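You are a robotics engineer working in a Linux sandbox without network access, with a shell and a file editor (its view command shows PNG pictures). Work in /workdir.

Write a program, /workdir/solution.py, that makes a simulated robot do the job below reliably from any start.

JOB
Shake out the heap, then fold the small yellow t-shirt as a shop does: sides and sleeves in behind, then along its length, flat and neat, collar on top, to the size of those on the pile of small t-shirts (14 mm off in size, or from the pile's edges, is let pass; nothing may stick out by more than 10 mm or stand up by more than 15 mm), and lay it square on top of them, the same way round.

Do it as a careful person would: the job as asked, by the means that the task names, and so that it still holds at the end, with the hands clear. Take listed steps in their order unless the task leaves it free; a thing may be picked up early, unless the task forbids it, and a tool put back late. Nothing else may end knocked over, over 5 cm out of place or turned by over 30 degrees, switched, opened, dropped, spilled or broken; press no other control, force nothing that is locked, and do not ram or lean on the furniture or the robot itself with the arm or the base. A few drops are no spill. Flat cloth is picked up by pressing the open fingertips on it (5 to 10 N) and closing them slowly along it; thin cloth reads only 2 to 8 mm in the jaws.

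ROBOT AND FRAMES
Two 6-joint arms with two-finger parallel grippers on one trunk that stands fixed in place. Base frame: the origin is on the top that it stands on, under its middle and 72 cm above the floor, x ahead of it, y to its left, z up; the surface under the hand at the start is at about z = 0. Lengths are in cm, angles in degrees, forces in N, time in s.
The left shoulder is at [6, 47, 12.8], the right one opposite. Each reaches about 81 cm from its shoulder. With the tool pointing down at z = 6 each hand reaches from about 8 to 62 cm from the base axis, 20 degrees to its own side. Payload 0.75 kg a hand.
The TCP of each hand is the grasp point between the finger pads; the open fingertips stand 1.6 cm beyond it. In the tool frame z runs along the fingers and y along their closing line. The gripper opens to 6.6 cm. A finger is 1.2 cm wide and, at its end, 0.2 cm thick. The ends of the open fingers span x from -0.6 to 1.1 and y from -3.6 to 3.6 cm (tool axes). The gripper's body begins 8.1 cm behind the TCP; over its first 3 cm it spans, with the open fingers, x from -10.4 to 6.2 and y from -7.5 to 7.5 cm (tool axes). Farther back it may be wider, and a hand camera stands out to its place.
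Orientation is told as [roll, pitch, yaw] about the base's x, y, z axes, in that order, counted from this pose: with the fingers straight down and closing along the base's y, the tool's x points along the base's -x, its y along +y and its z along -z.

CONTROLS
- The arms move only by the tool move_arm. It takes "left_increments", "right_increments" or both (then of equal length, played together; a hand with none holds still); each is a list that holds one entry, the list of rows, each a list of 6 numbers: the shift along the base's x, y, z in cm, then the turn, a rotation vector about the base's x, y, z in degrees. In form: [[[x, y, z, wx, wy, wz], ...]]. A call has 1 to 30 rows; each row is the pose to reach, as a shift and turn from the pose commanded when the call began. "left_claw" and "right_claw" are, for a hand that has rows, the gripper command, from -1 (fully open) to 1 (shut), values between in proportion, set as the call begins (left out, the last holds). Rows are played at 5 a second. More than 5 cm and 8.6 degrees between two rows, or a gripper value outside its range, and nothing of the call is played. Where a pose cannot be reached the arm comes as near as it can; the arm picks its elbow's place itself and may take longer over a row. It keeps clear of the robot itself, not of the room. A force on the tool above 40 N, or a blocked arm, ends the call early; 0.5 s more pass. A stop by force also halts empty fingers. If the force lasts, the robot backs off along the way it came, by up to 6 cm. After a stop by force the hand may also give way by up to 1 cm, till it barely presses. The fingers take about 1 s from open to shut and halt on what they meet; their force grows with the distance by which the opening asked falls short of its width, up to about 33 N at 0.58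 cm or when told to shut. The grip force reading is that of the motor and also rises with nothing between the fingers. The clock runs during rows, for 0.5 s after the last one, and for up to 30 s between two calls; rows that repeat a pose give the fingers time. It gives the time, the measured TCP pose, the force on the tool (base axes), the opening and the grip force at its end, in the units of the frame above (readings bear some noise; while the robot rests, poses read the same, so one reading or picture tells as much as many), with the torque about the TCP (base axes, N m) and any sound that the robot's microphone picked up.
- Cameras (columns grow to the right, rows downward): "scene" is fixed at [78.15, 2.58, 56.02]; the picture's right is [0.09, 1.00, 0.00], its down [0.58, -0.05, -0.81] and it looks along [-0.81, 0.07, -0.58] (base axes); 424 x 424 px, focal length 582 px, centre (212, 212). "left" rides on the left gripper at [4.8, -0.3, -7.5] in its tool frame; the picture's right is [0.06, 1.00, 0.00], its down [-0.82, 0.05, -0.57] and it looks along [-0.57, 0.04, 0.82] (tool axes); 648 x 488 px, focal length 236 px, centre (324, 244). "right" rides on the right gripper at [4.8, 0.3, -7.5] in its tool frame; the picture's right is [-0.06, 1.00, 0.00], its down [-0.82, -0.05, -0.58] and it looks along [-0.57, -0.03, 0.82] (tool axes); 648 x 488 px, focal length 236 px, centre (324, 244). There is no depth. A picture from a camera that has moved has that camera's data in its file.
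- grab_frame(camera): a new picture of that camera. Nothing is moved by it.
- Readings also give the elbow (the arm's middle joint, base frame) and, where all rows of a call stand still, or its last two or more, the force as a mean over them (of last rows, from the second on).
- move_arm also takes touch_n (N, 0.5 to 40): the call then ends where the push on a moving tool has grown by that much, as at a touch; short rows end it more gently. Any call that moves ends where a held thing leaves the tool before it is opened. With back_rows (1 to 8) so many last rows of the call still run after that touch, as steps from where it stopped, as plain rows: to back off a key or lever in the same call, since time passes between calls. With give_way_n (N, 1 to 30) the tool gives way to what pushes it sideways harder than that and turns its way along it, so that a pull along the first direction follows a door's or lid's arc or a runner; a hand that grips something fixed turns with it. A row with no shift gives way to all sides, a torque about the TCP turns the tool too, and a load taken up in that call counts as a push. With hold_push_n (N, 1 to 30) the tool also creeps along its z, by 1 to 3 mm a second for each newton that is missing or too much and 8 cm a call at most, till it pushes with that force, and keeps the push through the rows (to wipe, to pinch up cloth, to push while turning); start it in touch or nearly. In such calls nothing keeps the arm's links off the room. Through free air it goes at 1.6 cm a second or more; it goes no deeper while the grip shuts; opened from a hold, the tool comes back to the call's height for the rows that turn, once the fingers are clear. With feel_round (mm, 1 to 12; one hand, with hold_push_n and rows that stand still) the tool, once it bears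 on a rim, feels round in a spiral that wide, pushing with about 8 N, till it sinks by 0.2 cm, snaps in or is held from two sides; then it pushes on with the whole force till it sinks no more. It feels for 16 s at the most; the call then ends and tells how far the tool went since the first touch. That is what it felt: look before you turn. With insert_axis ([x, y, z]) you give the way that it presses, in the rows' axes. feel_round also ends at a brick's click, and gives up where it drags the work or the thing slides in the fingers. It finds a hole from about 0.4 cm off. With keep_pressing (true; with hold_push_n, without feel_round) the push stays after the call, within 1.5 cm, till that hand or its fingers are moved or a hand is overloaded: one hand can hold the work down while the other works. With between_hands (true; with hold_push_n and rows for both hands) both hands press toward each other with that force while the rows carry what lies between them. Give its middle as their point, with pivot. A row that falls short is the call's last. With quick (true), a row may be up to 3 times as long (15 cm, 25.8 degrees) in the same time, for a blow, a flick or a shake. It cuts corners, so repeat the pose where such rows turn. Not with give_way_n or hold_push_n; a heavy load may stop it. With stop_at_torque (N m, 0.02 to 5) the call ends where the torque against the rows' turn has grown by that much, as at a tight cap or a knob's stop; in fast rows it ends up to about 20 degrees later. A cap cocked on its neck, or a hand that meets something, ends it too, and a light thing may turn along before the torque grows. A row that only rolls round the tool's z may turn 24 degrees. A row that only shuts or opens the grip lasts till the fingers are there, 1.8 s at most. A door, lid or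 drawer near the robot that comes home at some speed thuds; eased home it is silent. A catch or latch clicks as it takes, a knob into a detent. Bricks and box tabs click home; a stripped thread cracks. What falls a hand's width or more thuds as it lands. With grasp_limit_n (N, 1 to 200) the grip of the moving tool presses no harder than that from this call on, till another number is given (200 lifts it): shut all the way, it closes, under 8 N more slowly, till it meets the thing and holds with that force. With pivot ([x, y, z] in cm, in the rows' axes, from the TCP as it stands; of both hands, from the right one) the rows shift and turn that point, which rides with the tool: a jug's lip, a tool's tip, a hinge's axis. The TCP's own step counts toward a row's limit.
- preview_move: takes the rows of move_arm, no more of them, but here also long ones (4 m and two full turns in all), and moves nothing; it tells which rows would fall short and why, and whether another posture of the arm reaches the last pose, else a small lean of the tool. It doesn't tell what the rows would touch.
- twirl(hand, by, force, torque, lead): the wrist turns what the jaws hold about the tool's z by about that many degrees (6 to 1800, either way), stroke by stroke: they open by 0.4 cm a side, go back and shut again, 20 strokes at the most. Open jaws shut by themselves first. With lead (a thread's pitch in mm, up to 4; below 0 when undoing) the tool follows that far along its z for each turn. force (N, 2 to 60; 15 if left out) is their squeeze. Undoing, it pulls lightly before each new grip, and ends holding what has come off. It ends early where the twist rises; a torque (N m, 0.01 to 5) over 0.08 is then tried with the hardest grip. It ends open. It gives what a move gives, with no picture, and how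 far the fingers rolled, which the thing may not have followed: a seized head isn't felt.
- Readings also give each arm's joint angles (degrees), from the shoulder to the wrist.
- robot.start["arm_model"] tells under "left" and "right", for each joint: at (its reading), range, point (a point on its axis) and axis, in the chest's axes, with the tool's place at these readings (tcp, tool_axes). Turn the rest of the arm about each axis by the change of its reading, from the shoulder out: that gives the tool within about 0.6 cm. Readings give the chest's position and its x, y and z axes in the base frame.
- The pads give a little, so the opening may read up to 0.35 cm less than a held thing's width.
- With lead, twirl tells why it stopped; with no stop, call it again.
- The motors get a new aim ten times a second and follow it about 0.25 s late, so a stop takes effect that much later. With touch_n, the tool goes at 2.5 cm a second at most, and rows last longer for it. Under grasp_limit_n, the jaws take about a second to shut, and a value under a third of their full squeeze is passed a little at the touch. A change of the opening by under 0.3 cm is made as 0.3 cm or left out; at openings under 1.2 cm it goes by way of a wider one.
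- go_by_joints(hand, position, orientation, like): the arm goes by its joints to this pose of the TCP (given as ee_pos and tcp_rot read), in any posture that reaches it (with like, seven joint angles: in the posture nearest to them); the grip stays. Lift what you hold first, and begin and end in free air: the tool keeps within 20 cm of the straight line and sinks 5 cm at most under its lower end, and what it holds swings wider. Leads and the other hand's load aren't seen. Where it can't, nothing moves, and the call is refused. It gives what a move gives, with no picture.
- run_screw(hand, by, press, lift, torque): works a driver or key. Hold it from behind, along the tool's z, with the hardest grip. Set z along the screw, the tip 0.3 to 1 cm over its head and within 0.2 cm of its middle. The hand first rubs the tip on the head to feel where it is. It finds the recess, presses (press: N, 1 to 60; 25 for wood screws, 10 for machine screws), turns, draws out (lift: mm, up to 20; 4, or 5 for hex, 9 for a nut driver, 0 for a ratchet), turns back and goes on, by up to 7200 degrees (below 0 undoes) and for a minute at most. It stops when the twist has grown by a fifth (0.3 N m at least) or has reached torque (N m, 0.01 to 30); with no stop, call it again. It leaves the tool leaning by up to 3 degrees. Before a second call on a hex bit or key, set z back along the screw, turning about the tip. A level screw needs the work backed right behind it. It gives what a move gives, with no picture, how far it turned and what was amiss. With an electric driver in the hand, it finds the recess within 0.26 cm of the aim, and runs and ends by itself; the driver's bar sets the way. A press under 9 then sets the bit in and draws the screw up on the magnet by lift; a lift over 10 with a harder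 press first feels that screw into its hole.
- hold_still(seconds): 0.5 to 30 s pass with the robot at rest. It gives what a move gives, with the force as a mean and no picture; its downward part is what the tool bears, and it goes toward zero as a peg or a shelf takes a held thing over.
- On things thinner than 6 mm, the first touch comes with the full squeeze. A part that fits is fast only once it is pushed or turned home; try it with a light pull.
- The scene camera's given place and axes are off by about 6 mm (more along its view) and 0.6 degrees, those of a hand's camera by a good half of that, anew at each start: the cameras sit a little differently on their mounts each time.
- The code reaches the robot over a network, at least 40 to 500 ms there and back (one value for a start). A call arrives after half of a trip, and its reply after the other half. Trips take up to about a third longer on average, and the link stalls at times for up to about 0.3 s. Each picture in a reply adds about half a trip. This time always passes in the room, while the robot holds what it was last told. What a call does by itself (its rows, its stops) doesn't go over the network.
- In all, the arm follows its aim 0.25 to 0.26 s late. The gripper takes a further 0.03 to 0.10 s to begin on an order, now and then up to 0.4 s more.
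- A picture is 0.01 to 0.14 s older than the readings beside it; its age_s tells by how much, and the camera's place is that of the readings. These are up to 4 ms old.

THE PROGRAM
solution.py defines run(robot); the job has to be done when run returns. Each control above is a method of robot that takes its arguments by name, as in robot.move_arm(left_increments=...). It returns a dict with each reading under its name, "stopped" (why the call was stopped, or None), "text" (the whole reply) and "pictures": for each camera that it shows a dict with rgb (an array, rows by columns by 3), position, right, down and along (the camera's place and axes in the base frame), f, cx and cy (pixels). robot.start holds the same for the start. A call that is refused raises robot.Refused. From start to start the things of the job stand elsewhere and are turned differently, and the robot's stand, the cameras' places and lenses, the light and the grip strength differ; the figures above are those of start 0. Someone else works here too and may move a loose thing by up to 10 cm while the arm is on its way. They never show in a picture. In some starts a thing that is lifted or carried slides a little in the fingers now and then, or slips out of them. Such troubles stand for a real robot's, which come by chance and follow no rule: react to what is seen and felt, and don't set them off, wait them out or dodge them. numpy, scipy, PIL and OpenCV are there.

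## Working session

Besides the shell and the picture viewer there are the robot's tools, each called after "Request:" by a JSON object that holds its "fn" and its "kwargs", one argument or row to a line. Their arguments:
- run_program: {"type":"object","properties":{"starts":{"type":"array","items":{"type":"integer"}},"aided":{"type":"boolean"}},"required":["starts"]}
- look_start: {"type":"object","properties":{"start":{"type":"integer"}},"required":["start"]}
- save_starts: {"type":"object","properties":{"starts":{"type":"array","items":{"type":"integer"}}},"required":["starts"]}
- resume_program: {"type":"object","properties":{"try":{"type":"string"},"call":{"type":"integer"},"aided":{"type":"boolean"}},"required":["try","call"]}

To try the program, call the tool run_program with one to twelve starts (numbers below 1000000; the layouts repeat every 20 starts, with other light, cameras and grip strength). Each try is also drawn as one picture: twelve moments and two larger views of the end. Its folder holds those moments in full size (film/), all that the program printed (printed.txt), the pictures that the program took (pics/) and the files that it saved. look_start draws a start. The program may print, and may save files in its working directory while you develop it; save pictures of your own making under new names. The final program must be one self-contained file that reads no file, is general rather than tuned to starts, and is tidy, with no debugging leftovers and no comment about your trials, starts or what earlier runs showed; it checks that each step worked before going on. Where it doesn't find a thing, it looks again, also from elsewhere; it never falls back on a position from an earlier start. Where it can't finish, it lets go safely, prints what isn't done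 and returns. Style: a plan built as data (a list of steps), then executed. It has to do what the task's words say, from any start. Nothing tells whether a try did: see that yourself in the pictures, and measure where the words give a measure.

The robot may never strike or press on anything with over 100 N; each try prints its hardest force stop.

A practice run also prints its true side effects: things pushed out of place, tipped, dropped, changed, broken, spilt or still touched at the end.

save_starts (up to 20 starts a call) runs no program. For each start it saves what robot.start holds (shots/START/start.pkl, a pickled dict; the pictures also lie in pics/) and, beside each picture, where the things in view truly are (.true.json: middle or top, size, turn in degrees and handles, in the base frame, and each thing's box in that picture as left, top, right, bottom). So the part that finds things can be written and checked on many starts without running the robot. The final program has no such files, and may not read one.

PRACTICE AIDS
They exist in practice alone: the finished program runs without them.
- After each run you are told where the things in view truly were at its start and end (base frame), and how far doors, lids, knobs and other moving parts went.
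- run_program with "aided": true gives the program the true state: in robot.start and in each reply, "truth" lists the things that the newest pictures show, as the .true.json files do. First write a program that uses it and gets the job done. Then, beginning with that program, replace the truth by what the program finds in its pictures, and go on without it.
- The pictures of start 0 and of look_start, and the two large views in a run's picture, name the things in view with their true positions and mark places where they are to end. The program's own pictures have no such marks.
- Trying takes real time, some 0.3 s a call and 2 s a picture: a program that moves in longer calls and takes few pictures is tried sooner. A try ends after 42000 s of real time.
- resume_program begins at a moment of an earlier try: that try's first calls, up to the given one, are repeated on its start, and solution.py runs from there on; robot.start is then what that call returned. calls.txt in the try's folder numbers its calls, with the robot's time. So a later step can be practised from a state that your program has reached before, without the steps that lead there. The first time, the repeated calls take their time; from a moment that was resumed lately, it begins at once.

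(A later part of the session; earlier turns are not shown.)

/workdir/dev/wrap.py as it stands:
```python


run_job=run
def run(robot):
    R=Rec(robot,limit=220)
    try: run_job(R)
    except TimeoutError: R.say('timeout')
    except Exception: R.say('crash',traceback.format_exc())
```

View /workdir/view/a.jpg

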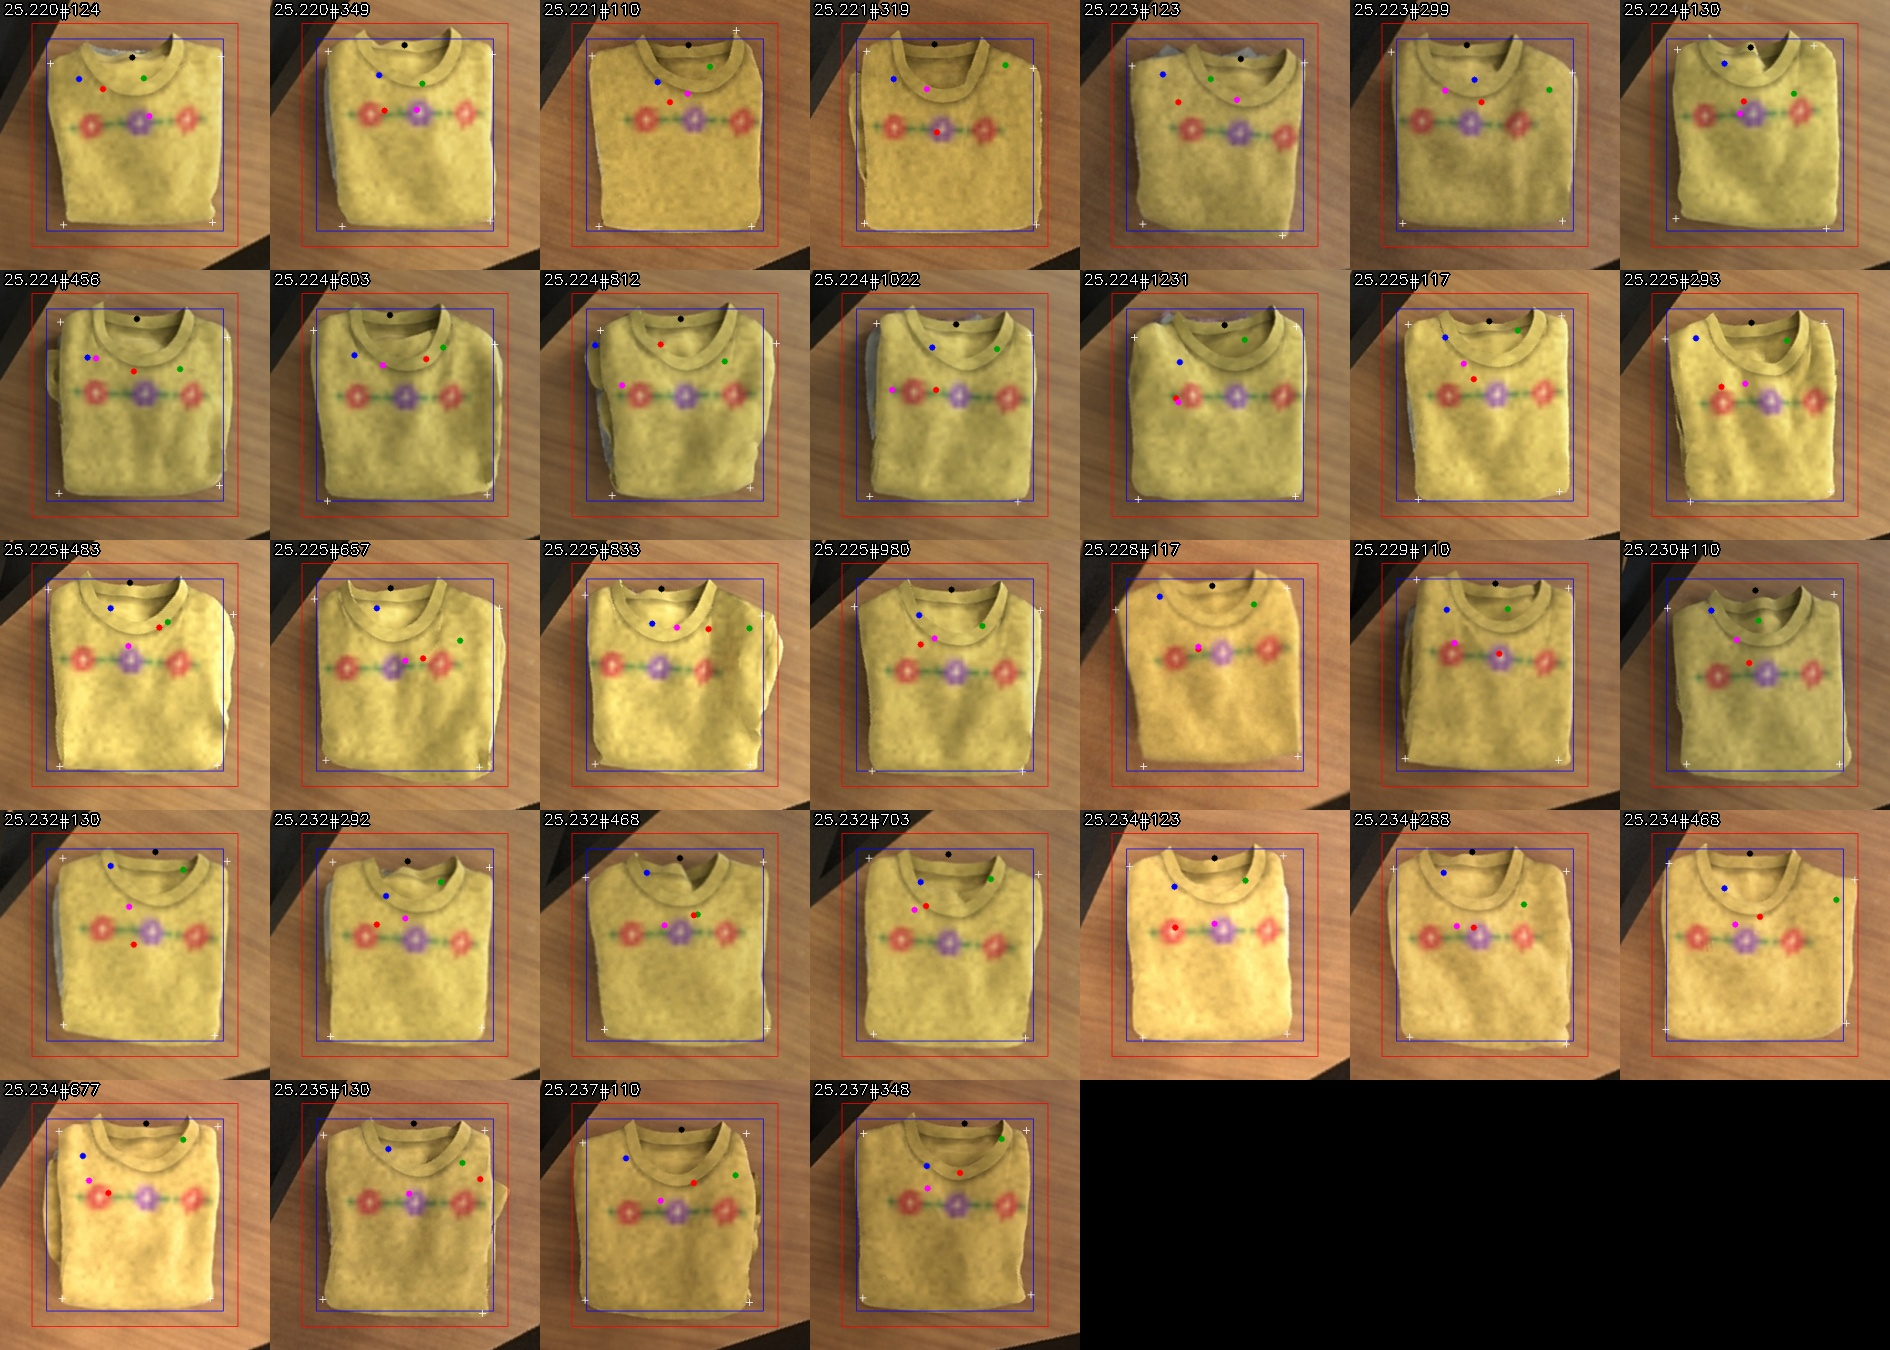

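```bash
cd /workdir; ls; ls src dev; wc -l src/*.py; cat build.sh
```

```text
build.sh
dev
pics
runs
shots
solution.py
src
start0
view
dev:
__pycache__
cal.py
cal_004_start0.pkl
cal_004_start2.pkl
core.py
dry.sh
e1.py
e20.py
e21.py
e22.py
e40.py
e41.py
e42.py
e43.py
e44.py
e45.py
e46.py
e47.py
ed.py
ex.py
exp.sh
fake.py
fin.py
hang.py
k1.py
lib.py
lite.py
mk.py
mont.py
pin.py
pushes.pk
q.py
raw.py
rec.py
rt.py
s007.py
s010.py
s011.py
seq.py
set
show.py
src012
src013
src014
src015
src020
src021
src025
t1.py
t10.py
t11.py
t12.py
t13.py
t14.py
t15.py
t2.py
t20.py
t21.py
t22.py
t23.py
t24.py
t25.py
t26.py
t27.py
t28.py
t29.py
t3.py
t30.py
t31.py
t32.py
t33.py
t34.py
t35.py
t36.py
t37.py
t38.py
t39.py
t4.py
t40.py
t41.py
t42.py
t43.py
t44.py
t45.py
t46.py
t47.py
t48.py
t49.py
t5.py
t50.py
t51.py
t52.py
t53.py
t54.py
t55.py
t56.py
t57.py
t58.py
t59.py
t6.py
t60.py
t61.py
t62.py
t63.py
t64.py
t65.py
t66.py
t67.py
t68.py
t69.py
t7.py
t70.py
t71.py
t72.py
t73.py
t74.py
t75.py
t76.py
t77.py
t78.py
t79.py
t8.py
t80.py
t8b.py
t9.py
tr.py
vis.py
wrap.py
x0.py
x1.py
x2.py
x3.py

src:
a_base.py
b_see.py
c_move.py
d_cloth.py
e_find.py
f_hands.py
g_push.py
h_routes.py
i_job.py
  159 src/a_base.py
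  199 src/b_see.py
  100 src/c_move.py
  202 src/d_cloth.py
  107 src/e_find.py
  254 src/f_hands.py
  112 src/g_push.py
  146 src/h_routes.py
  408 src/i_job.py
 1687 total
#!/bin/sh
# build.sh [final]
cd /workdir; cat src/[a-z]_*.py > dev/core.py
if [ "$1" = final ]; then grep -v '# DEV$' dev/core.py > solution.py
else (cat dev/core.py; sed '/^def load/,$d' dev/rec.py; cat dev/wrap.py) > solution.py; fi
```

```bash
cd /workdir; cat src/h_routes.py; cat src/i_job.py
```

```text
# ---------------------------------------------------------------- the routes of the hands

class Lay(NamedTuple):
    """How a hanging shirt is drawn out on the table."""
    end: np.ndarray  # Where the hands let go.
    course: float
    run: float
    lean: float = 0.0
    brush: tuple = (0.0, 1.4)  # How much farther the opened fingers go, and at which height.

    @property
    def line(self):
        """The azimuth from the right hand to the left one."""
        return (self.course + 120) % 180 - 30


AWAY = Lay(at((46.5, 4.5), 1.3), 0, 30)
SIDEWAYS = Lay(at((27, -5.5), 1.0), -90, 21.5, 20, (4.5, 0.4))
INWARD = Lay(at((14, 3), 1.2), 192, 35, 20, (1.5, 1.3))
END_DROP, HEM_DROP, HEM_SPAN, WIDEST_SPAN = 28, 33, 23.5, 36
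FOLDING_PLACE = Frame(at((47.05, 6.4)), 12.0)
# How far from the middle line the right (-1) and the left (1) side are creased, at the collar and at the hem.
# The creases run together, so that the lower half stays hidden behind the upper one.
CREASES = {-1: (6.75, 6.25), 1: (6.82, 6.0)}
SIDE_LIFTS = {-1: (13.0, 9.3), 1: (12.0, 8.3)}
LIFT_INSET, LIFT_GAP, LIFT_STRETCH, UPPER_HALF = 1.4, 6.5, 1.4, 17.4
BULGE = 0.15  # The side that is folded last bulges, which shifts the middle of the shirt to the left.
TUCK, LAYING_LEAN = 22, 25  # The fingertips turn toward each other by TUCK, which keeps the hanging halves narrow.


class Hang:
    """A shirt that hangs from both hands by its drop."""

    def __init__(self, grips, drop, span=None):
        self.points, self.drop = {hand: grip.point for hand, grip in grips.items()}, drop
        apart = self.points["left"] - self.points["right"]
        self.line, self.span = 90 + wrap(azimuth(apart) - 90), span or min(norm(apart) - 2, WIDEST_SPAN)

    def held(self, middle, z, line, slack=0.0, lean=0.0, toward=0.0):
        return {hand: wish(at(middle + SIDE[hand] * (self.span - slack) / 2 * heading(line), z),
                           line - self.line, lean, toward) for hand in HANDS}

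    def lift(self, middle=MIDDLE, line=90):
        start, spin = np.mean(list(self.points.values()), 0), line - self.line
        return [{hand: wish(at(point + 0.2 * (middle - start), 7)) for hand, point in self.points.items()},
                self.held((start + middle) / 2, self.drop / 2 + 7, self.line + 0.3 * spin, 1),
                self.held(middle, self.drop + 3, self.line + 0.7 * spin), self.held(middle, self.drop + 5, line)]

    def lay(self, lay):
        """The last station is where the opened fingers brush to."""
        stations = ((lay.run, self.drop + 2.5, 0, 0), (lay.run - 0.5, min(self.drop, lay.run), 0, 0),
                    (6, lay.end[2] + 2.7, 0.5, 0.7), (0, lay.end[2], 1, 1), (-lay.brush[0], lay.brush[1], 1, 1))
        return [self.held(lay.end - back * heading(lay.course), z, lay.line, slack, part * lay.lean, lay.course + 180)
                for back, z, slack, part in stations]


def showing_places(hang, stances, scene):
    """Where to hang the shirt so that the scene camera sees its lower end past the arms; the best first."""
    found = []
    for x, y, line in itertools.product((24, 30, 36, 42), (0, 6, 12), (70, 90, 110)):
        with contextlib.suppress(Setback):
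            poses = eased({hand: Pose(tip, rot @ attitude(*stances[hand]))
                           for hand, (tip, rot) in hang.held(at((x, y)), hang.drop + 5, line).items()})
            targets = np.array([(x, y, z) + side * heading(line) for z in (2, 22) for side in (-5, 5)])
            sight = np.linspace(targets, scene.place, 25).reshape(-1, 1, 3)
            clear = min((norm(sight - arm_balls(*item)) - RADII).min() for item in poses.items())
            inside = (scene.centre - abs(scene.pixels(targets) - scene.centre)).min()
            square = abs(unit(at(scene.place - (x, y, 0))) @ heading(line + 90))
            detour = norm(at((x, y)) - MIDDLE) / 40 + abs(line - 90) / 150
            found.append((min(clear, 4) / 4 + min(inside, 20) / 30 + 2 * min(square, 0.8) - detour, at((x, y)), line))
    return [place[1:] for place in sorted(found, key=lambda place: -place[0])]


def extent(patch, frame, axis, where, band=1.0):
    """The outline's least and greatest place across (axis 0) or down (axis 1), within a band of the other axis."""
    places = frame.place(patch.outline)
    within = places[abs(places[:, 1 - axis] - where) < band, axis]
    if not len(within):
        raise Spoilt("the shirt is out of shape")
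    return within.min(), within.max()


def hem_rolled(patch, frame):
    return np.mean([np.ptp(extent(patch, frame, 1, across, 0.6)) for across in (-6, 0, 6)]) < HEM_MIDDLE[1] - 2


def crease(side, down):
    return np.interp(down, [0, HEM_MIDDLE[1]], CREASES[side])


def side_grips(patch, frame, side, trim):
    """At both ends of the crease, moved in by the trim: on the shoulder and on the hem."""
    shoulder, hem = np.subtract(CREASES[side], trim)
    top, bottom = extent(patch, frame, 1, side * shoulder, 0.6)[0], extent(patch, frame, 1, side * hem, 0.6)[1]
    return [Grip(frame.point((shoulder, top + 2.6), side), frame.up + 90, 15, 3.0),
            Grip(frame.point((hem, bottom - 1.0), side), frame.up + 45 * side, 15, 3.4)]


def side_route(grips, frame, goal, side):
    """Lifts the crease till side and sleeve hang from it, then carries it out over them to its place in the goal."""
    def wishes(grip):
        across, down = frame.place(grip.point)
        height = np.interp(down, [0, HEM_MIDDLE[1]], SIDE_LIFTS[side])
        for out, z, leaning, stretch, part in ((-2, 3, 0, 0.5, 0), *[(-height, height, 0.4, 0.9, 0)] * 2,
                                               (-6.8, 6.3, 0.8, 0.9, 0), (-4.5, 3.4, 1, 0.9, 0.15),
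                                               (-1, 1.3, 1, 0.5, 1), (0, 1.4, 1, 0.5, 1)):
            place = across + side * out, down + stretch * np.sign(down - HEM_MIDDLE[1] / 2)
            yield wish(at((1 - part) * frame.point(place) + part * goal.point(place), z),
                       part * wrap(goal.up - frame.up), 30 * leaning, frame.up - 90 * side)

    return [dict(zip(grips, station)) for station in zip(*map(wishes, grips.values()))]


def length_route(span, fold, pile):
    """Lifts the strip by its fold, sets both hanging ends on the pile's collar edge and draws the fold to the other."""
    def station(frame, down, z, lean=0.0, tuck=TUCK):
        return {hand: Pose(at(frame.point((span / 2, down), SIDE[hand]), z),
                           attitude(frame.up - fold.up, lean, frame.up) @ attitude(0, tuck, fold.up - 90 * SIDE[hand]))
                for hand in HANDS}

    ridge, goal = LIFT_GAP / 2 - 0.7, Frame(pile.frame.point((-BULGE, 0)), pile.up)
    drop, end = UPPER_HALF - ridge, PILE_LENGTH / 2 - ridge - 0.25
    return [station(fold, 0, 6, tuck=0), station(fold, 0, PILE_HEIGHT + drop + 1.5)] + [
        station(goal, down, PILE_HEIGHT + z, part * LAYING_LEAN)
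        for down, z, part in ((-8.4, drop + 1.5, 0), (-8.0, drop - 1.9, 0), (-3.1, drop - 5.5, 0.2), (end - 4.4, 4.6, 0.7),
                              (end, 2.0, 1), (end + ridge + 1.5, 3.0, 1))]


def pat_route(pile, height):
    """Presses on the folded shirt, spot by spot from the sleeves down to the fold, aiming at that height over the pile."""
    spots = [pile.frame.point((3.7 + down / 6, down), side * (-1) ** row)
             for row, down in enumerate((-3, -1, 1.2, 3.5, 6)) for side in (-1, 0, 1)]
    tips = [at(spot, PILE_HEIGHT + z) for spot in spots for z in (4.5, height, 4.5)]
    return [eased({"right": Pose(tip, attitude(pile.up))}) for tip in [tips[0] + 5 * UP, *tips, tips[-1] + 8 * UP]]


def square_route(pile, depth):
    """Nudges both sides of the folded shirt in, to that depth within the pile's edges, from the fold up."""
    def station(out, down, z):
        return eased({hand: Pose(at(pile.frame.point((PILE_WIDTH / 2 + 0.6 + out, down), SIDE[hand]), PILE_HEIGHT + z),
                                 attitude(pile.up - 90 * SIDE[hand], 20)) for hand in HANDS})

    return [station(3.5, 2.5, 9), station(3.5, 2.5, 2.5),
            *(station(out, down, 0.25 + depth / 2) for down in (2.5, -2, -6) for out in (3, -depth, 3)), station(4, -6, 9)]


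# ---------------------------------------------------------------- the job

# Places (x, y, z, yaw, lean) of the left and the right hand from which the cameras' errors are found.
LOOKOUTS = [((22, 14, 21, 0, 0), (30, -35, 21, 0, 0)), ((38, 14, 16, -90, 0), (34, -30, 28, 90, 0)),
            ((36, 14, 26, -50, 28), (32, -16, 18, 60, 0))]
# Slants and bearings for close looks at the pile: from over its middle, and from over each of its corners.
SIGHTS = ((8, 90), (25, 45), (25, 135), (25, 225), (25, 315))
# How low the folded shirt is patted and how deep its sides are nudged in, and once more if that is not enough.
TOUCH_UPS = ((0.15, 0.4), (0.0, 0.8))
BEST_WIDTH = PILE_WIDTH - 1.0  # Half way down the folded shirt; it is wider at the shoulders.
MOST_SHAKES, MOST_PUSHES, MOST_LAYINGS, MOST_SETBACKS = 45, 5, 6, 20


class Job(Hands):
    """The steps of the job. Each one ends by looking whether it has worked."""

    def __init__(self, robot):
        super().__init__(robot)
        self.scene = self.cloth = self.frame = self.pile = self.home = self.hem = self.stacked = None
        self.folded, self.spent, self.barred = [], [], []
        self.shakes = self.hem_shakes = self.layings = self.trim = 0

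    def take(self, *arguments, **options):
        self.cloth = None
        super().take(*arguments, **options)

    def look_over(self):
        views = [self.look(camera, picture) for camera, picture in self.robot.start["pictures"].items()
                 if self.state is self.robot.start or camera == "scene"]
        self.scene = next(view for view in views if view.camera == "scene")
        stations = [{hand: Pose(np.array(tip, float), attitude(yaw, lean, outward(hand, tip)))
                     for hand, (*tip, yaw, lean) in zip(HANDS, places)} for places in LOOKOUTS]
        for station in stations + [PARK]:
            self.move(station, step=10, rest=1)
            views += [self.look(hand) for hand in HANDS]
        self.errors, support = fit_camera_errors(views)
        self.robot.say("cal", support, {k: np.round(v, 3).tolist() for k, v in self.errors.items()})  # DEV
        self.take_stock(*HANDS)
        if min(support.values()) < 100:
            raise Setback("the cameras do not agree")
        self.cloth = Cloth([view for view in views if view.camera in HANDS])
        self.pile = next(filter(None, map(pile_in, views)), None)
        self.find_pile()

    # ------------------------------------------------------------ shaking out

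    def shake_out(self):
        """Hangs the shirt by two ends, then by its hem, until it lies flat and face up with its collar away."""
        self.folded, self.hem_shakes = [], 0
        while True:
            cloth = self.cloth = self.cloth or self.survey()
            if cloth.patch.area < 60:
                self.look_over()
                raise Setback("the shirt is not in sight")
            match = best_match(cloth.patch)
            flat = match.filled > 0.8 and all(match.near(place, side, 4.5) > 0.25
                                              for place in (NECK, HEM_CORNER) for side in (1, -1))
            face_up = flowers_face_up(cloth, match.frame) if flat else None
            self.robot.say("state", round(match.score, 2), round(match.filled, 2), flat, face_up, round(match.frame.up))  # DEV
            placed = abs(wrap(match.frame.up - FOLDING_PLACE.up)) < 15 and norm(match.frame.origin - FOLDING_PLACE.origin) < 8
            if face_up and placed and not hem_rolled(cloth.patch, match.frame):
                self.frame, self.hem = match.frame, None
                return
            self.shakes += 1
            if self.shakes > MOST_SHAKES:
                raise Setback("the shirt will not lie flat")
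            ends = [end for end in cloth.loose_ends() if self.pile.beyond(end.point) > 3.5]
            hems = self.likely_hems(cloth, ends, match, face_up) if len(ends) > 1 and self.hem_shakes < 3 else []
            if not any(self.hang_by_hem(cloth, *hem) for hem in hems):
                self.hem, self.hem_shakes = None, 0
                if not self.shake_by_ends(cloth, ends):
                    self.draw_in(cloth)

    def likely_hems(self, cloth, ends, match, face_up):
        """Pairs of corners that may be the hem's, and whether the first of them is known to be the left hand's."""
        matched = {hand: match.frame.point(HEM_CORNER, SIDE[hand] * (-1 if face_up is False else 1)) for hand in HANDS}
        for places, known in filter(None, [face_up is not None and (matched, True), self.hem,
                                           match.score > 0.36 and (matched, False)]):
            corners = [min(ends, key=lambda end: norm(end.point - places[hand]) - 3 * end.worth) for hand in HANDS]
            if all(norm(corner.point - places[hand]) < 4 for hand, corner in zip(HANDS, corners)):
                yield corners, known
        corners = max(itertools.combinations(ends, 2), key=lambda pair: cloth.hem_likeness(*pair))
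        if cloth.hem_likeness(*corners) > 0.25:
            yield corners, False

    def hang_by_hem(self, cloth, corners, known):
        """Lays the shirt out from its hem; if that would leave it face down, lays it sideways to change hands."""
        grips = [corner_grip(corner) for corner in corners]

        def route(shares):
            hang = Hang(shares, HEM_DROP, HEM_SPAN)
            crossed = abs(wrap(azimuth(grips[0].point - grips[1].point) - 90)) > 125
            if not known or (shares["left"] is grips[0]) != crossed:
                return hang.lift() + hang.lay(SIDEWAYS if known and crossed else INWARD)

        try:
            hold = choose_hold(grips, route)
        except Setback:
            return False
        hang, right_way = Hang(hold.grips, HEM_DROP, HEM_SPAN), hold.grips["left"] is grips[0] if known else None
        shows = [] if known else showing_places(hang, hold.stances, self.scene)[:5:4]
        self.take(cloth, hold)
        self.hem, self.hem_shakes = None, self.hem_shakes + 1
        self.carry(hang.lift(*shows[0]) if shows else hang.lift(), step=7)
        for middle, line in shows:
            if right_way is None:
                self.carry([hang.held(middle, HEM_DROP + 5, line)], rest=2)
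                right_way = front_faces_away(self.look("scene"), *(self.pose(hand).tip for hand in HANDS))
                self.robot.say("facing", right_way, middle, line)  # DEV
        lay = hang.lay(SIDEWAYS if right_way is False else INWARD)
        self.carry(lay[:-1], step=6)
        self.let_go(lay[-1])
        self.hem = ({OTHER[hand] if right_way is False else hand: at(pose.tip) for hand, pose in lay[-1].items()},
                    right_way is not None)
        self.robot.say("did", "swap" if right_way is False else "hem")  # DEV
        return True

    def shake_by_ends(self, cloth, ends):
        """Shakes the shirt by two clear corners that lie far apart, at best by one that hung low the time before."""
        def promise(pair):
            fresh = any(all(norm(end.point - point) > 12 for point in self.spent) for end in pair)
            return norm(pair[0].point - pair[1].point) * np.prod([min(end.worth, 0.45) for end in pair]) * (0.6 + fresh)

        def route(shares):
            return Hang(shares, END_DROP).lift() + Hang(shares, END_DROP, WIDEST_SPAN).lay(AWAY)

        pairs = [pair for pair in itertools.combinations(ends, 2) if norm(pair[0].point - pair[1].point) > 12]
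        for pair in sorted(pairs, key=promise, reverse=True)[:6]:
            with contextlib.suppress(Setback):
                hold = choose_hold([corner_grip(end) for end in pair], route)
                break
        else:
            return False
        hang = Hang(hold.grips, END_DROP)
        self.take(cloth, hold, flat=False)
        self.carry(hang.lift(), step=8)
        self.draw_taut(hang)
        self.play({hand: [self.aim[hand].shifted(-6 * UP)] * 2 + [self.aim[hand]] * 2 for hand in HANDS}, quick=True)
        self.check_hold()
        lay = hang.lay(AWAY)
        self.carry(lay[:-1], step=6)
        self.let_go(lay[-1])
        self.spent = [at(pose.tip) for pose in lay[-1].values()]
        self.robot.say("did (ends)", round(hang.span, 1))  # DEV
        return True

    def draw_taut(self, hang):
        """Parts the hands until the cloth holds them back."""
        self.take_stock(*HANDS)
        while hang.span < WIDEST_SPAN:
            hang.span = min(max(hang.span + 5, 25), WIDEST_SPAN)
            self.carry(hang.lift()[-1:])
            reached = norm(self.pose("left").tip - self.pose("right").tip)
            self.robot.say("stretch", round(hang.span, 1), round(reached, 1))  # DEV
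            if hang.span - reached > 1.8:
                hang.span = reached - 1
                return

    def draw_in(self, cloth):
        """Picks the shirt up with one hand, wherever it can be pinched, and draws it out in the middle of the table."""
        cloth = Cloth(cloth.views, 3.0)
        spots = MAP[cloth.patch.depth > 2]
        beyond = self.pile.beyond(spots)

        def route(shares):
            return [{hand: wish(tip) for hand in shares} for tip in
                    (at(grip.point, 25), at(MIDDLE - (6, 0, 0), 40), at(MIDDLE + (10, 0, 0), 5), at(MIDDLE + (14, 0, 0), 1))]

        for k in np.random.default_rng(self.shakes).permutation(np.flatnonzero(abs(beyond - 1) > 4))[:20]:
            grip = Grip(spots[k], 0, 90, 4.5)
            with contextlib.suppress(Setback):
                hold = choose_hold([grip], route)
                break
        else:
            raise Setback("no hand can get at the shirt")
        floor = PILE_HEIGHT if beyond[k] < 0 else 0.0
        self.take(Cloth(cloth.views, floor + 2), hold, floor, flat=False)
        self.carry(route(hold.grips), step=6)
        self.let_go()
        self.robot.say("did draw")  # DEV

    # ------------------------------------------------------------ folding

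    def check_folds(self):
        """Finds the shirt anew, and whether it lies flat with the folded sides tucked in."""
        if self.cloth is None:
            self.cloth = self.survey(0.7 if self.folded else 0.3)
            if self.cloth.patch.area < 380:
                raise Spoilt("the shirt is bunched up")
            across, down = PATTERN.T
            limits = [side * (crease(side, down) + 0.7 if side in self.folded else CUFF_TOP[0]) for side in (-1, 1)]
            match = Match(self.cloth.patch, self.frame, np.c_[np.clip(across, *limits), down])
            self.frame = match.frame
            across, down = self.frame.place(self.cloth.patch.outline).T
            self.robot.say("edges", np.round(self.frame.origin, 1), round(self.frame.up), round(match.filled, 2), round(match.score, 2), np.round([extent(self.cloth.patch, self.frame, 0, d, 3.5) for d in (4, 11, 17, 25, 31)], 1).T.tolist(), self.robot.shirt and self.robot.shirt["top_z"])  # DEV
            if match.filled < 0.8 or any((side * across - crease(side, down)).max() > 3.5 for side in self.folded):
                raise Spoilt("the shirt does not lie flat with its sides in")
        return self.cloth

    def fold_side(self, side):
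        cloth, frame = self.check_folds(), self.frame
        goal = Frame(frame.point((1.5, 0), side), frame.up) if self.folded else FOLDING_PLACE

        def route(grips):
            return side_route(grips, frame, goal, side)

        hold = choose_hold(side_grips(cloth.patch, frame, side, self.trim), route)
        stations = route(hold.grips)
        self.take(cloth, hold)
        self.carry(stations[:4], step=3.5)
        self.level_hands()
        self.carry(stations[4:-1], step=2.5)
        self.let_go(stations[-1], 2.2)
        self.robot.say("folded", side)  # DEV
        self.frame, self.folded = goal, self.folded + [side]
        self.check_folds()

    def level_hands(self):
        """Count the next move from the heights that the hands have got to, and keep the pull between them."""
        for hand in HANDS:
            rise = (self.pose(hand).tip - self.aim[hand].tip)[2] * UP
            self.command[hand], self.aim[hand] = self.command[hand].shifted(rise), self.aim[hand].shifted(rise)

    def fold_onto_pile(self):
        cloth, frame = self.check_folds(), self.frame
        top, bottom = extent(cloth.patch, frame, 1, 0, 5.5)
        down = (top + bottom - HEM_MIDDLE[1]) / 2 + UPPER_HALF
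        right, left = extent(cloth.patch, frame, 0, down)
        fold = Frame(frame.point(((left + right) / 2, down)), frame.up)

        grips = [Grip(frame.point((across, down)), frame.up, 0, LIFT_GAP, keeps_lean=True)
                 for across in (left - LIFT_INSET, right + LIFT_INSET)]
        span = left - right - 2 * LIFT_INSET - 1
        self.take(cloth, choose_hold(grips, lambda shares: shares["left"] is grips[0] and length_route(span, fold, self.pile)))
        span = norm(self.taken_at["left"].tip - self.taken_at["right"].tip) + LIFT_STRETCH
        self.robot.say("pinched", [self.gap(h) for h in HANDS], self.stances, round(span, 1))  # DEV
        self.take_stock(*HANDS)
        self.carry(length_route(span, fold, self.pile)[:3], step=3.5, rest=1)
        self.look("scene")  # DEV
        for seen in filter(None, (pile_in(self.look(hand)) for hand in HANDS)):
            if norm(seen.centre - self.pile.centre) > 2.5:
                self.pile = seen._replace(up=self.pile.up + wrap(2 * (seen.up - self.pile.up)) / 2)
                self.carry(length_route(span, fold, self.pile)[2:3], step=3.5, rest=1)
        stations = length_route(span, fold, self.pile)
        for leg in stations[3:4], stations[4:-2], stations[-2:-1]:
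            self.take_stock(*HANDS)
            self.carry(leg, step=3.3)
            self.robot.say("laid", [(np.round(self.pose(h).tip - self.aim[h].tip, 1).tolist(), self.gap(h)) for h in HANDS])  # DEV
        self.let_go(stations[-1], 2.8)
        self.robot.say("folded length", round(top, 1), round(bottom, 1), round(left - right, 1))  # DEV
        self.layings += 1
        self.park()
        stack = stack_in([self.look("right")], self.pile.centre)
        if not stack or norm(stack.patch.centre - self.pile.centre) > 5:
            raise Spoilt("the shirt is not on the pile")

    def pat_flat(self, height):
        self.park()
        first, *stations = pat_route(self.pile, height)
        self.go(*way(self.aim, first), step=10, rest=1, gaps={"right": 2.0})
        self.take_stock("right")
        self.go(*stations, step=3.1)

    def square_sides(self, depth):
        self.park()
        high, low, *stations = square_route(self.pile, depth)
        self.go(*way(self.aim, high), low, step=9, rest=1, gaps=dict.fromkeys(HANDS, 2.5))
        self.take_stock(*HANDS)
        self.go(*stations, step=2.3)

    def neaten(self):
        for height, depth in TOUCH_UPS:
            self.pat_flat(height)
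            self.square_sides(depth)
            if not (amiss := self.measure_stack(spare=0.1)):
                return
        if self.layings < MOST_LAYINGS:
            self.trim = np.clip(self.trim + (self.stacked[0].width - BEST_WIDTH) / 6, -0.4, 0.4)
            self.robot.say("trim", round(self.stacked[0].width, 2), round(self.trim, 2))  # DEV
            raise Spoilt(amiss)

    # ------------------------------------------------------------ the pile

    def pile_under(self, stack):
        """The pile has moved as the shirt on it has."""
        was, pile = self.stacked
        shirt = fit_box(stack.patch, self.pile.up)
        return pile._replace(centre=shirt.frame.point(was.frame.place(pile.centre)), up=pile.up + shirt.up - was.up)

    def pile_near(self, place, sight):
        view = self.look_from(at(place, PILE_HEIGHT), *sight)
        stack = self.stacked and stack_in([view], place)
        if stack and stack.patch.in_sight.mean() < 0.78:
            stack = stack_in([view, self.look_from(at(stack.patch.centre, PILE_HEIGHT), *sight)], stack.patch.centre)
        return self.pile_under(stack) if stack and stack.patch.in_sight.mean() > 0.65 else pile_in(view)

    def find_pile(self):
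        """Looks at the pile from close by, and round about if it is not where it was."""
        self.park()
        places = [self.pile.centre] if self.pile else []
        for place, sight in itertools.product(places + [at((32, y)) for y in (-30, -45, -15)], SIGHTS[:2]):
            if pile := self.pile_near(place, sight):
                self.pile = pile
                self.robot.say("pile", np.round(pile.centre[:2], 1), round(pile.up), [(t["centre"][:2], round(wrap(t["yaw"] + 90))) for k, t in sorted(self.robot.things.items())[::-1] if "folded" in k])  # DEV
                return
        raise Setback("the pile is not in sight")

    def slide_pile(self, there, misfit, shirt=None):
        """Pushes and looks till the pile is there. After a push that was held up, the next comes from another side."""
        for _ in range(MOST_PUSHES):
            self.park()
            if there(self.pile):
                return
            barred, self.barred = self.barred, []
            push = next_push(self.pile, misfit, shirt, barred)
            hand, approach, stations = push_poses(push)
            self.robot.say("push", hand, np.round(push.after().centre[:2], 1), round(push.after().up), "arc", [float(a) for a in push[1:]])  # DEV
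            self.barred = [push.quarter]
            self.go(*approach, stations[0], step=9, rest=1, gaps={hand: FULL_GAP})
            self.take_stock(hand)
            self.go(*stations[1:-2], step=2)
            self.pile, self.barred = push.after(), []
            self.go(*stations[-2:])
            self.find_pile()
        raise Setback("the pile does not get there")

    def fetch_pile(self):
        shirt = self.check_folds().patch
        self.find_pile()
        self.home = self.home or self.pile
        self.slide_pile(lambda pile: out_of_hand(pile) < 0.5, unhandiness, shirt)

    def set_pile_aside(self):
        if self.home:
            self.slide_pile(lambda pile: pile.centre[1] < -24, lambda pile: 2 * hindrance(pile), self.cloth.patch)

    def return_pile(self):
        if self.home:
            self.find_pile()
            self.slide_pile(lambda pile: displacement(pile, self.home) < 1, lambda pile: 4 * displacement(pile, self.home))

    def clear_pile(self):
        """Takes the shirt away if it has come to lie on the pile or against it."""
        self.stacked = None
        for _ in range(3):
            self.cloth = self.survey()
            if not (self.pile.beyond(self.cloth.patch.outline) < 0.5).any():
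                with contextlib.suppress(Setback):
                    return self.find_pile()
            self.draw_in(self.cloth)
        raise Setback("the shirt is still on the pile")

    def measure_stack(self, spare=0.0):
        """What is amiss with the shirt on the pile, if anything."""
        self.park()
        stack = stack_in([self.look_from(at(self.pile.centre, STACK_HEIGHT), slant, self.pile.up + bearing)
                          for slant, bearing in SIGHTS], self.pile.centre)
        self.park()
        if not stack:
            raise Spoilt("the shirt is not on the pile")
        self.stacked = fit_box(stack.sights[0], self.pile.up), self.pile
        found = faults(stack, self.pile, spare)
        self.robot.say("box", *faults.note, "top", self.robot.shirt and self.robot.shirt["top_z"], found)  # DEV
        return found and "the folded shirt " + " and ".join(found)

    def report(self):
        amiss = self.measure_stack()
        print(f"Not done: {amiss}" if amiss else "The shirt lies folded on the pile.")


class Step(NamedTuple):
    name: str
    action: object
    arguments: tuple = ()


SLIDE_BACK = Step("slide the pile back to its place", Job.return_pile)
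PLAN = [Step("find the heap and the pile", Job.look_over),
        Step("shake the shirt out and lay it face up", Job.shake_out),
        Step("fold one side and its sleeve in behind", Job.fold_side, (-1,)),
        Step("fold the other side and its sleeve in behind", Job.fold_side, (1,)),
        Step("slide the pile to where both hands reach it", Job.fetch_pile),
        Step("fold the shirt along its length onto the pile", Job.fold_onto_pile),
        Step("pat the shirt flat and neat", Job.neaten),
        SLIDE_BACK,
        Step("look the finished pile over", Job.report)]
START_OVER = [Step("take the shirt off the pile", Job.clear_pile), Step("slide the pile aside", Job.set_pile_aside), *PLAN[1:]]


def run(robot):
    job, steps, setbacks = Job(robot), list(PLAN), 0
    while steps:
        try:
            steps[0].action(job, *steps[0].arguments)
            steps.pop(0)
        except (Setback, robot.Refused) as trouble:
            print(f"Could not {steps[0].name}: {trouble}")
            robot.say("setback", steps[0].name[:9], trouble)  # DEV
            job.put_down()
            setbacks += 1
            if isinstance(trouble, Spoilt):
                steps = list(START_OVER)
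            if setbacks >= MOST_SETBACKS:
                print("Not done: " + "; ".join(step.name for step in steps))
                steps = [SLIDE_BACK] if setbacks == MOST_SETBACKS else []
    job.park()
```

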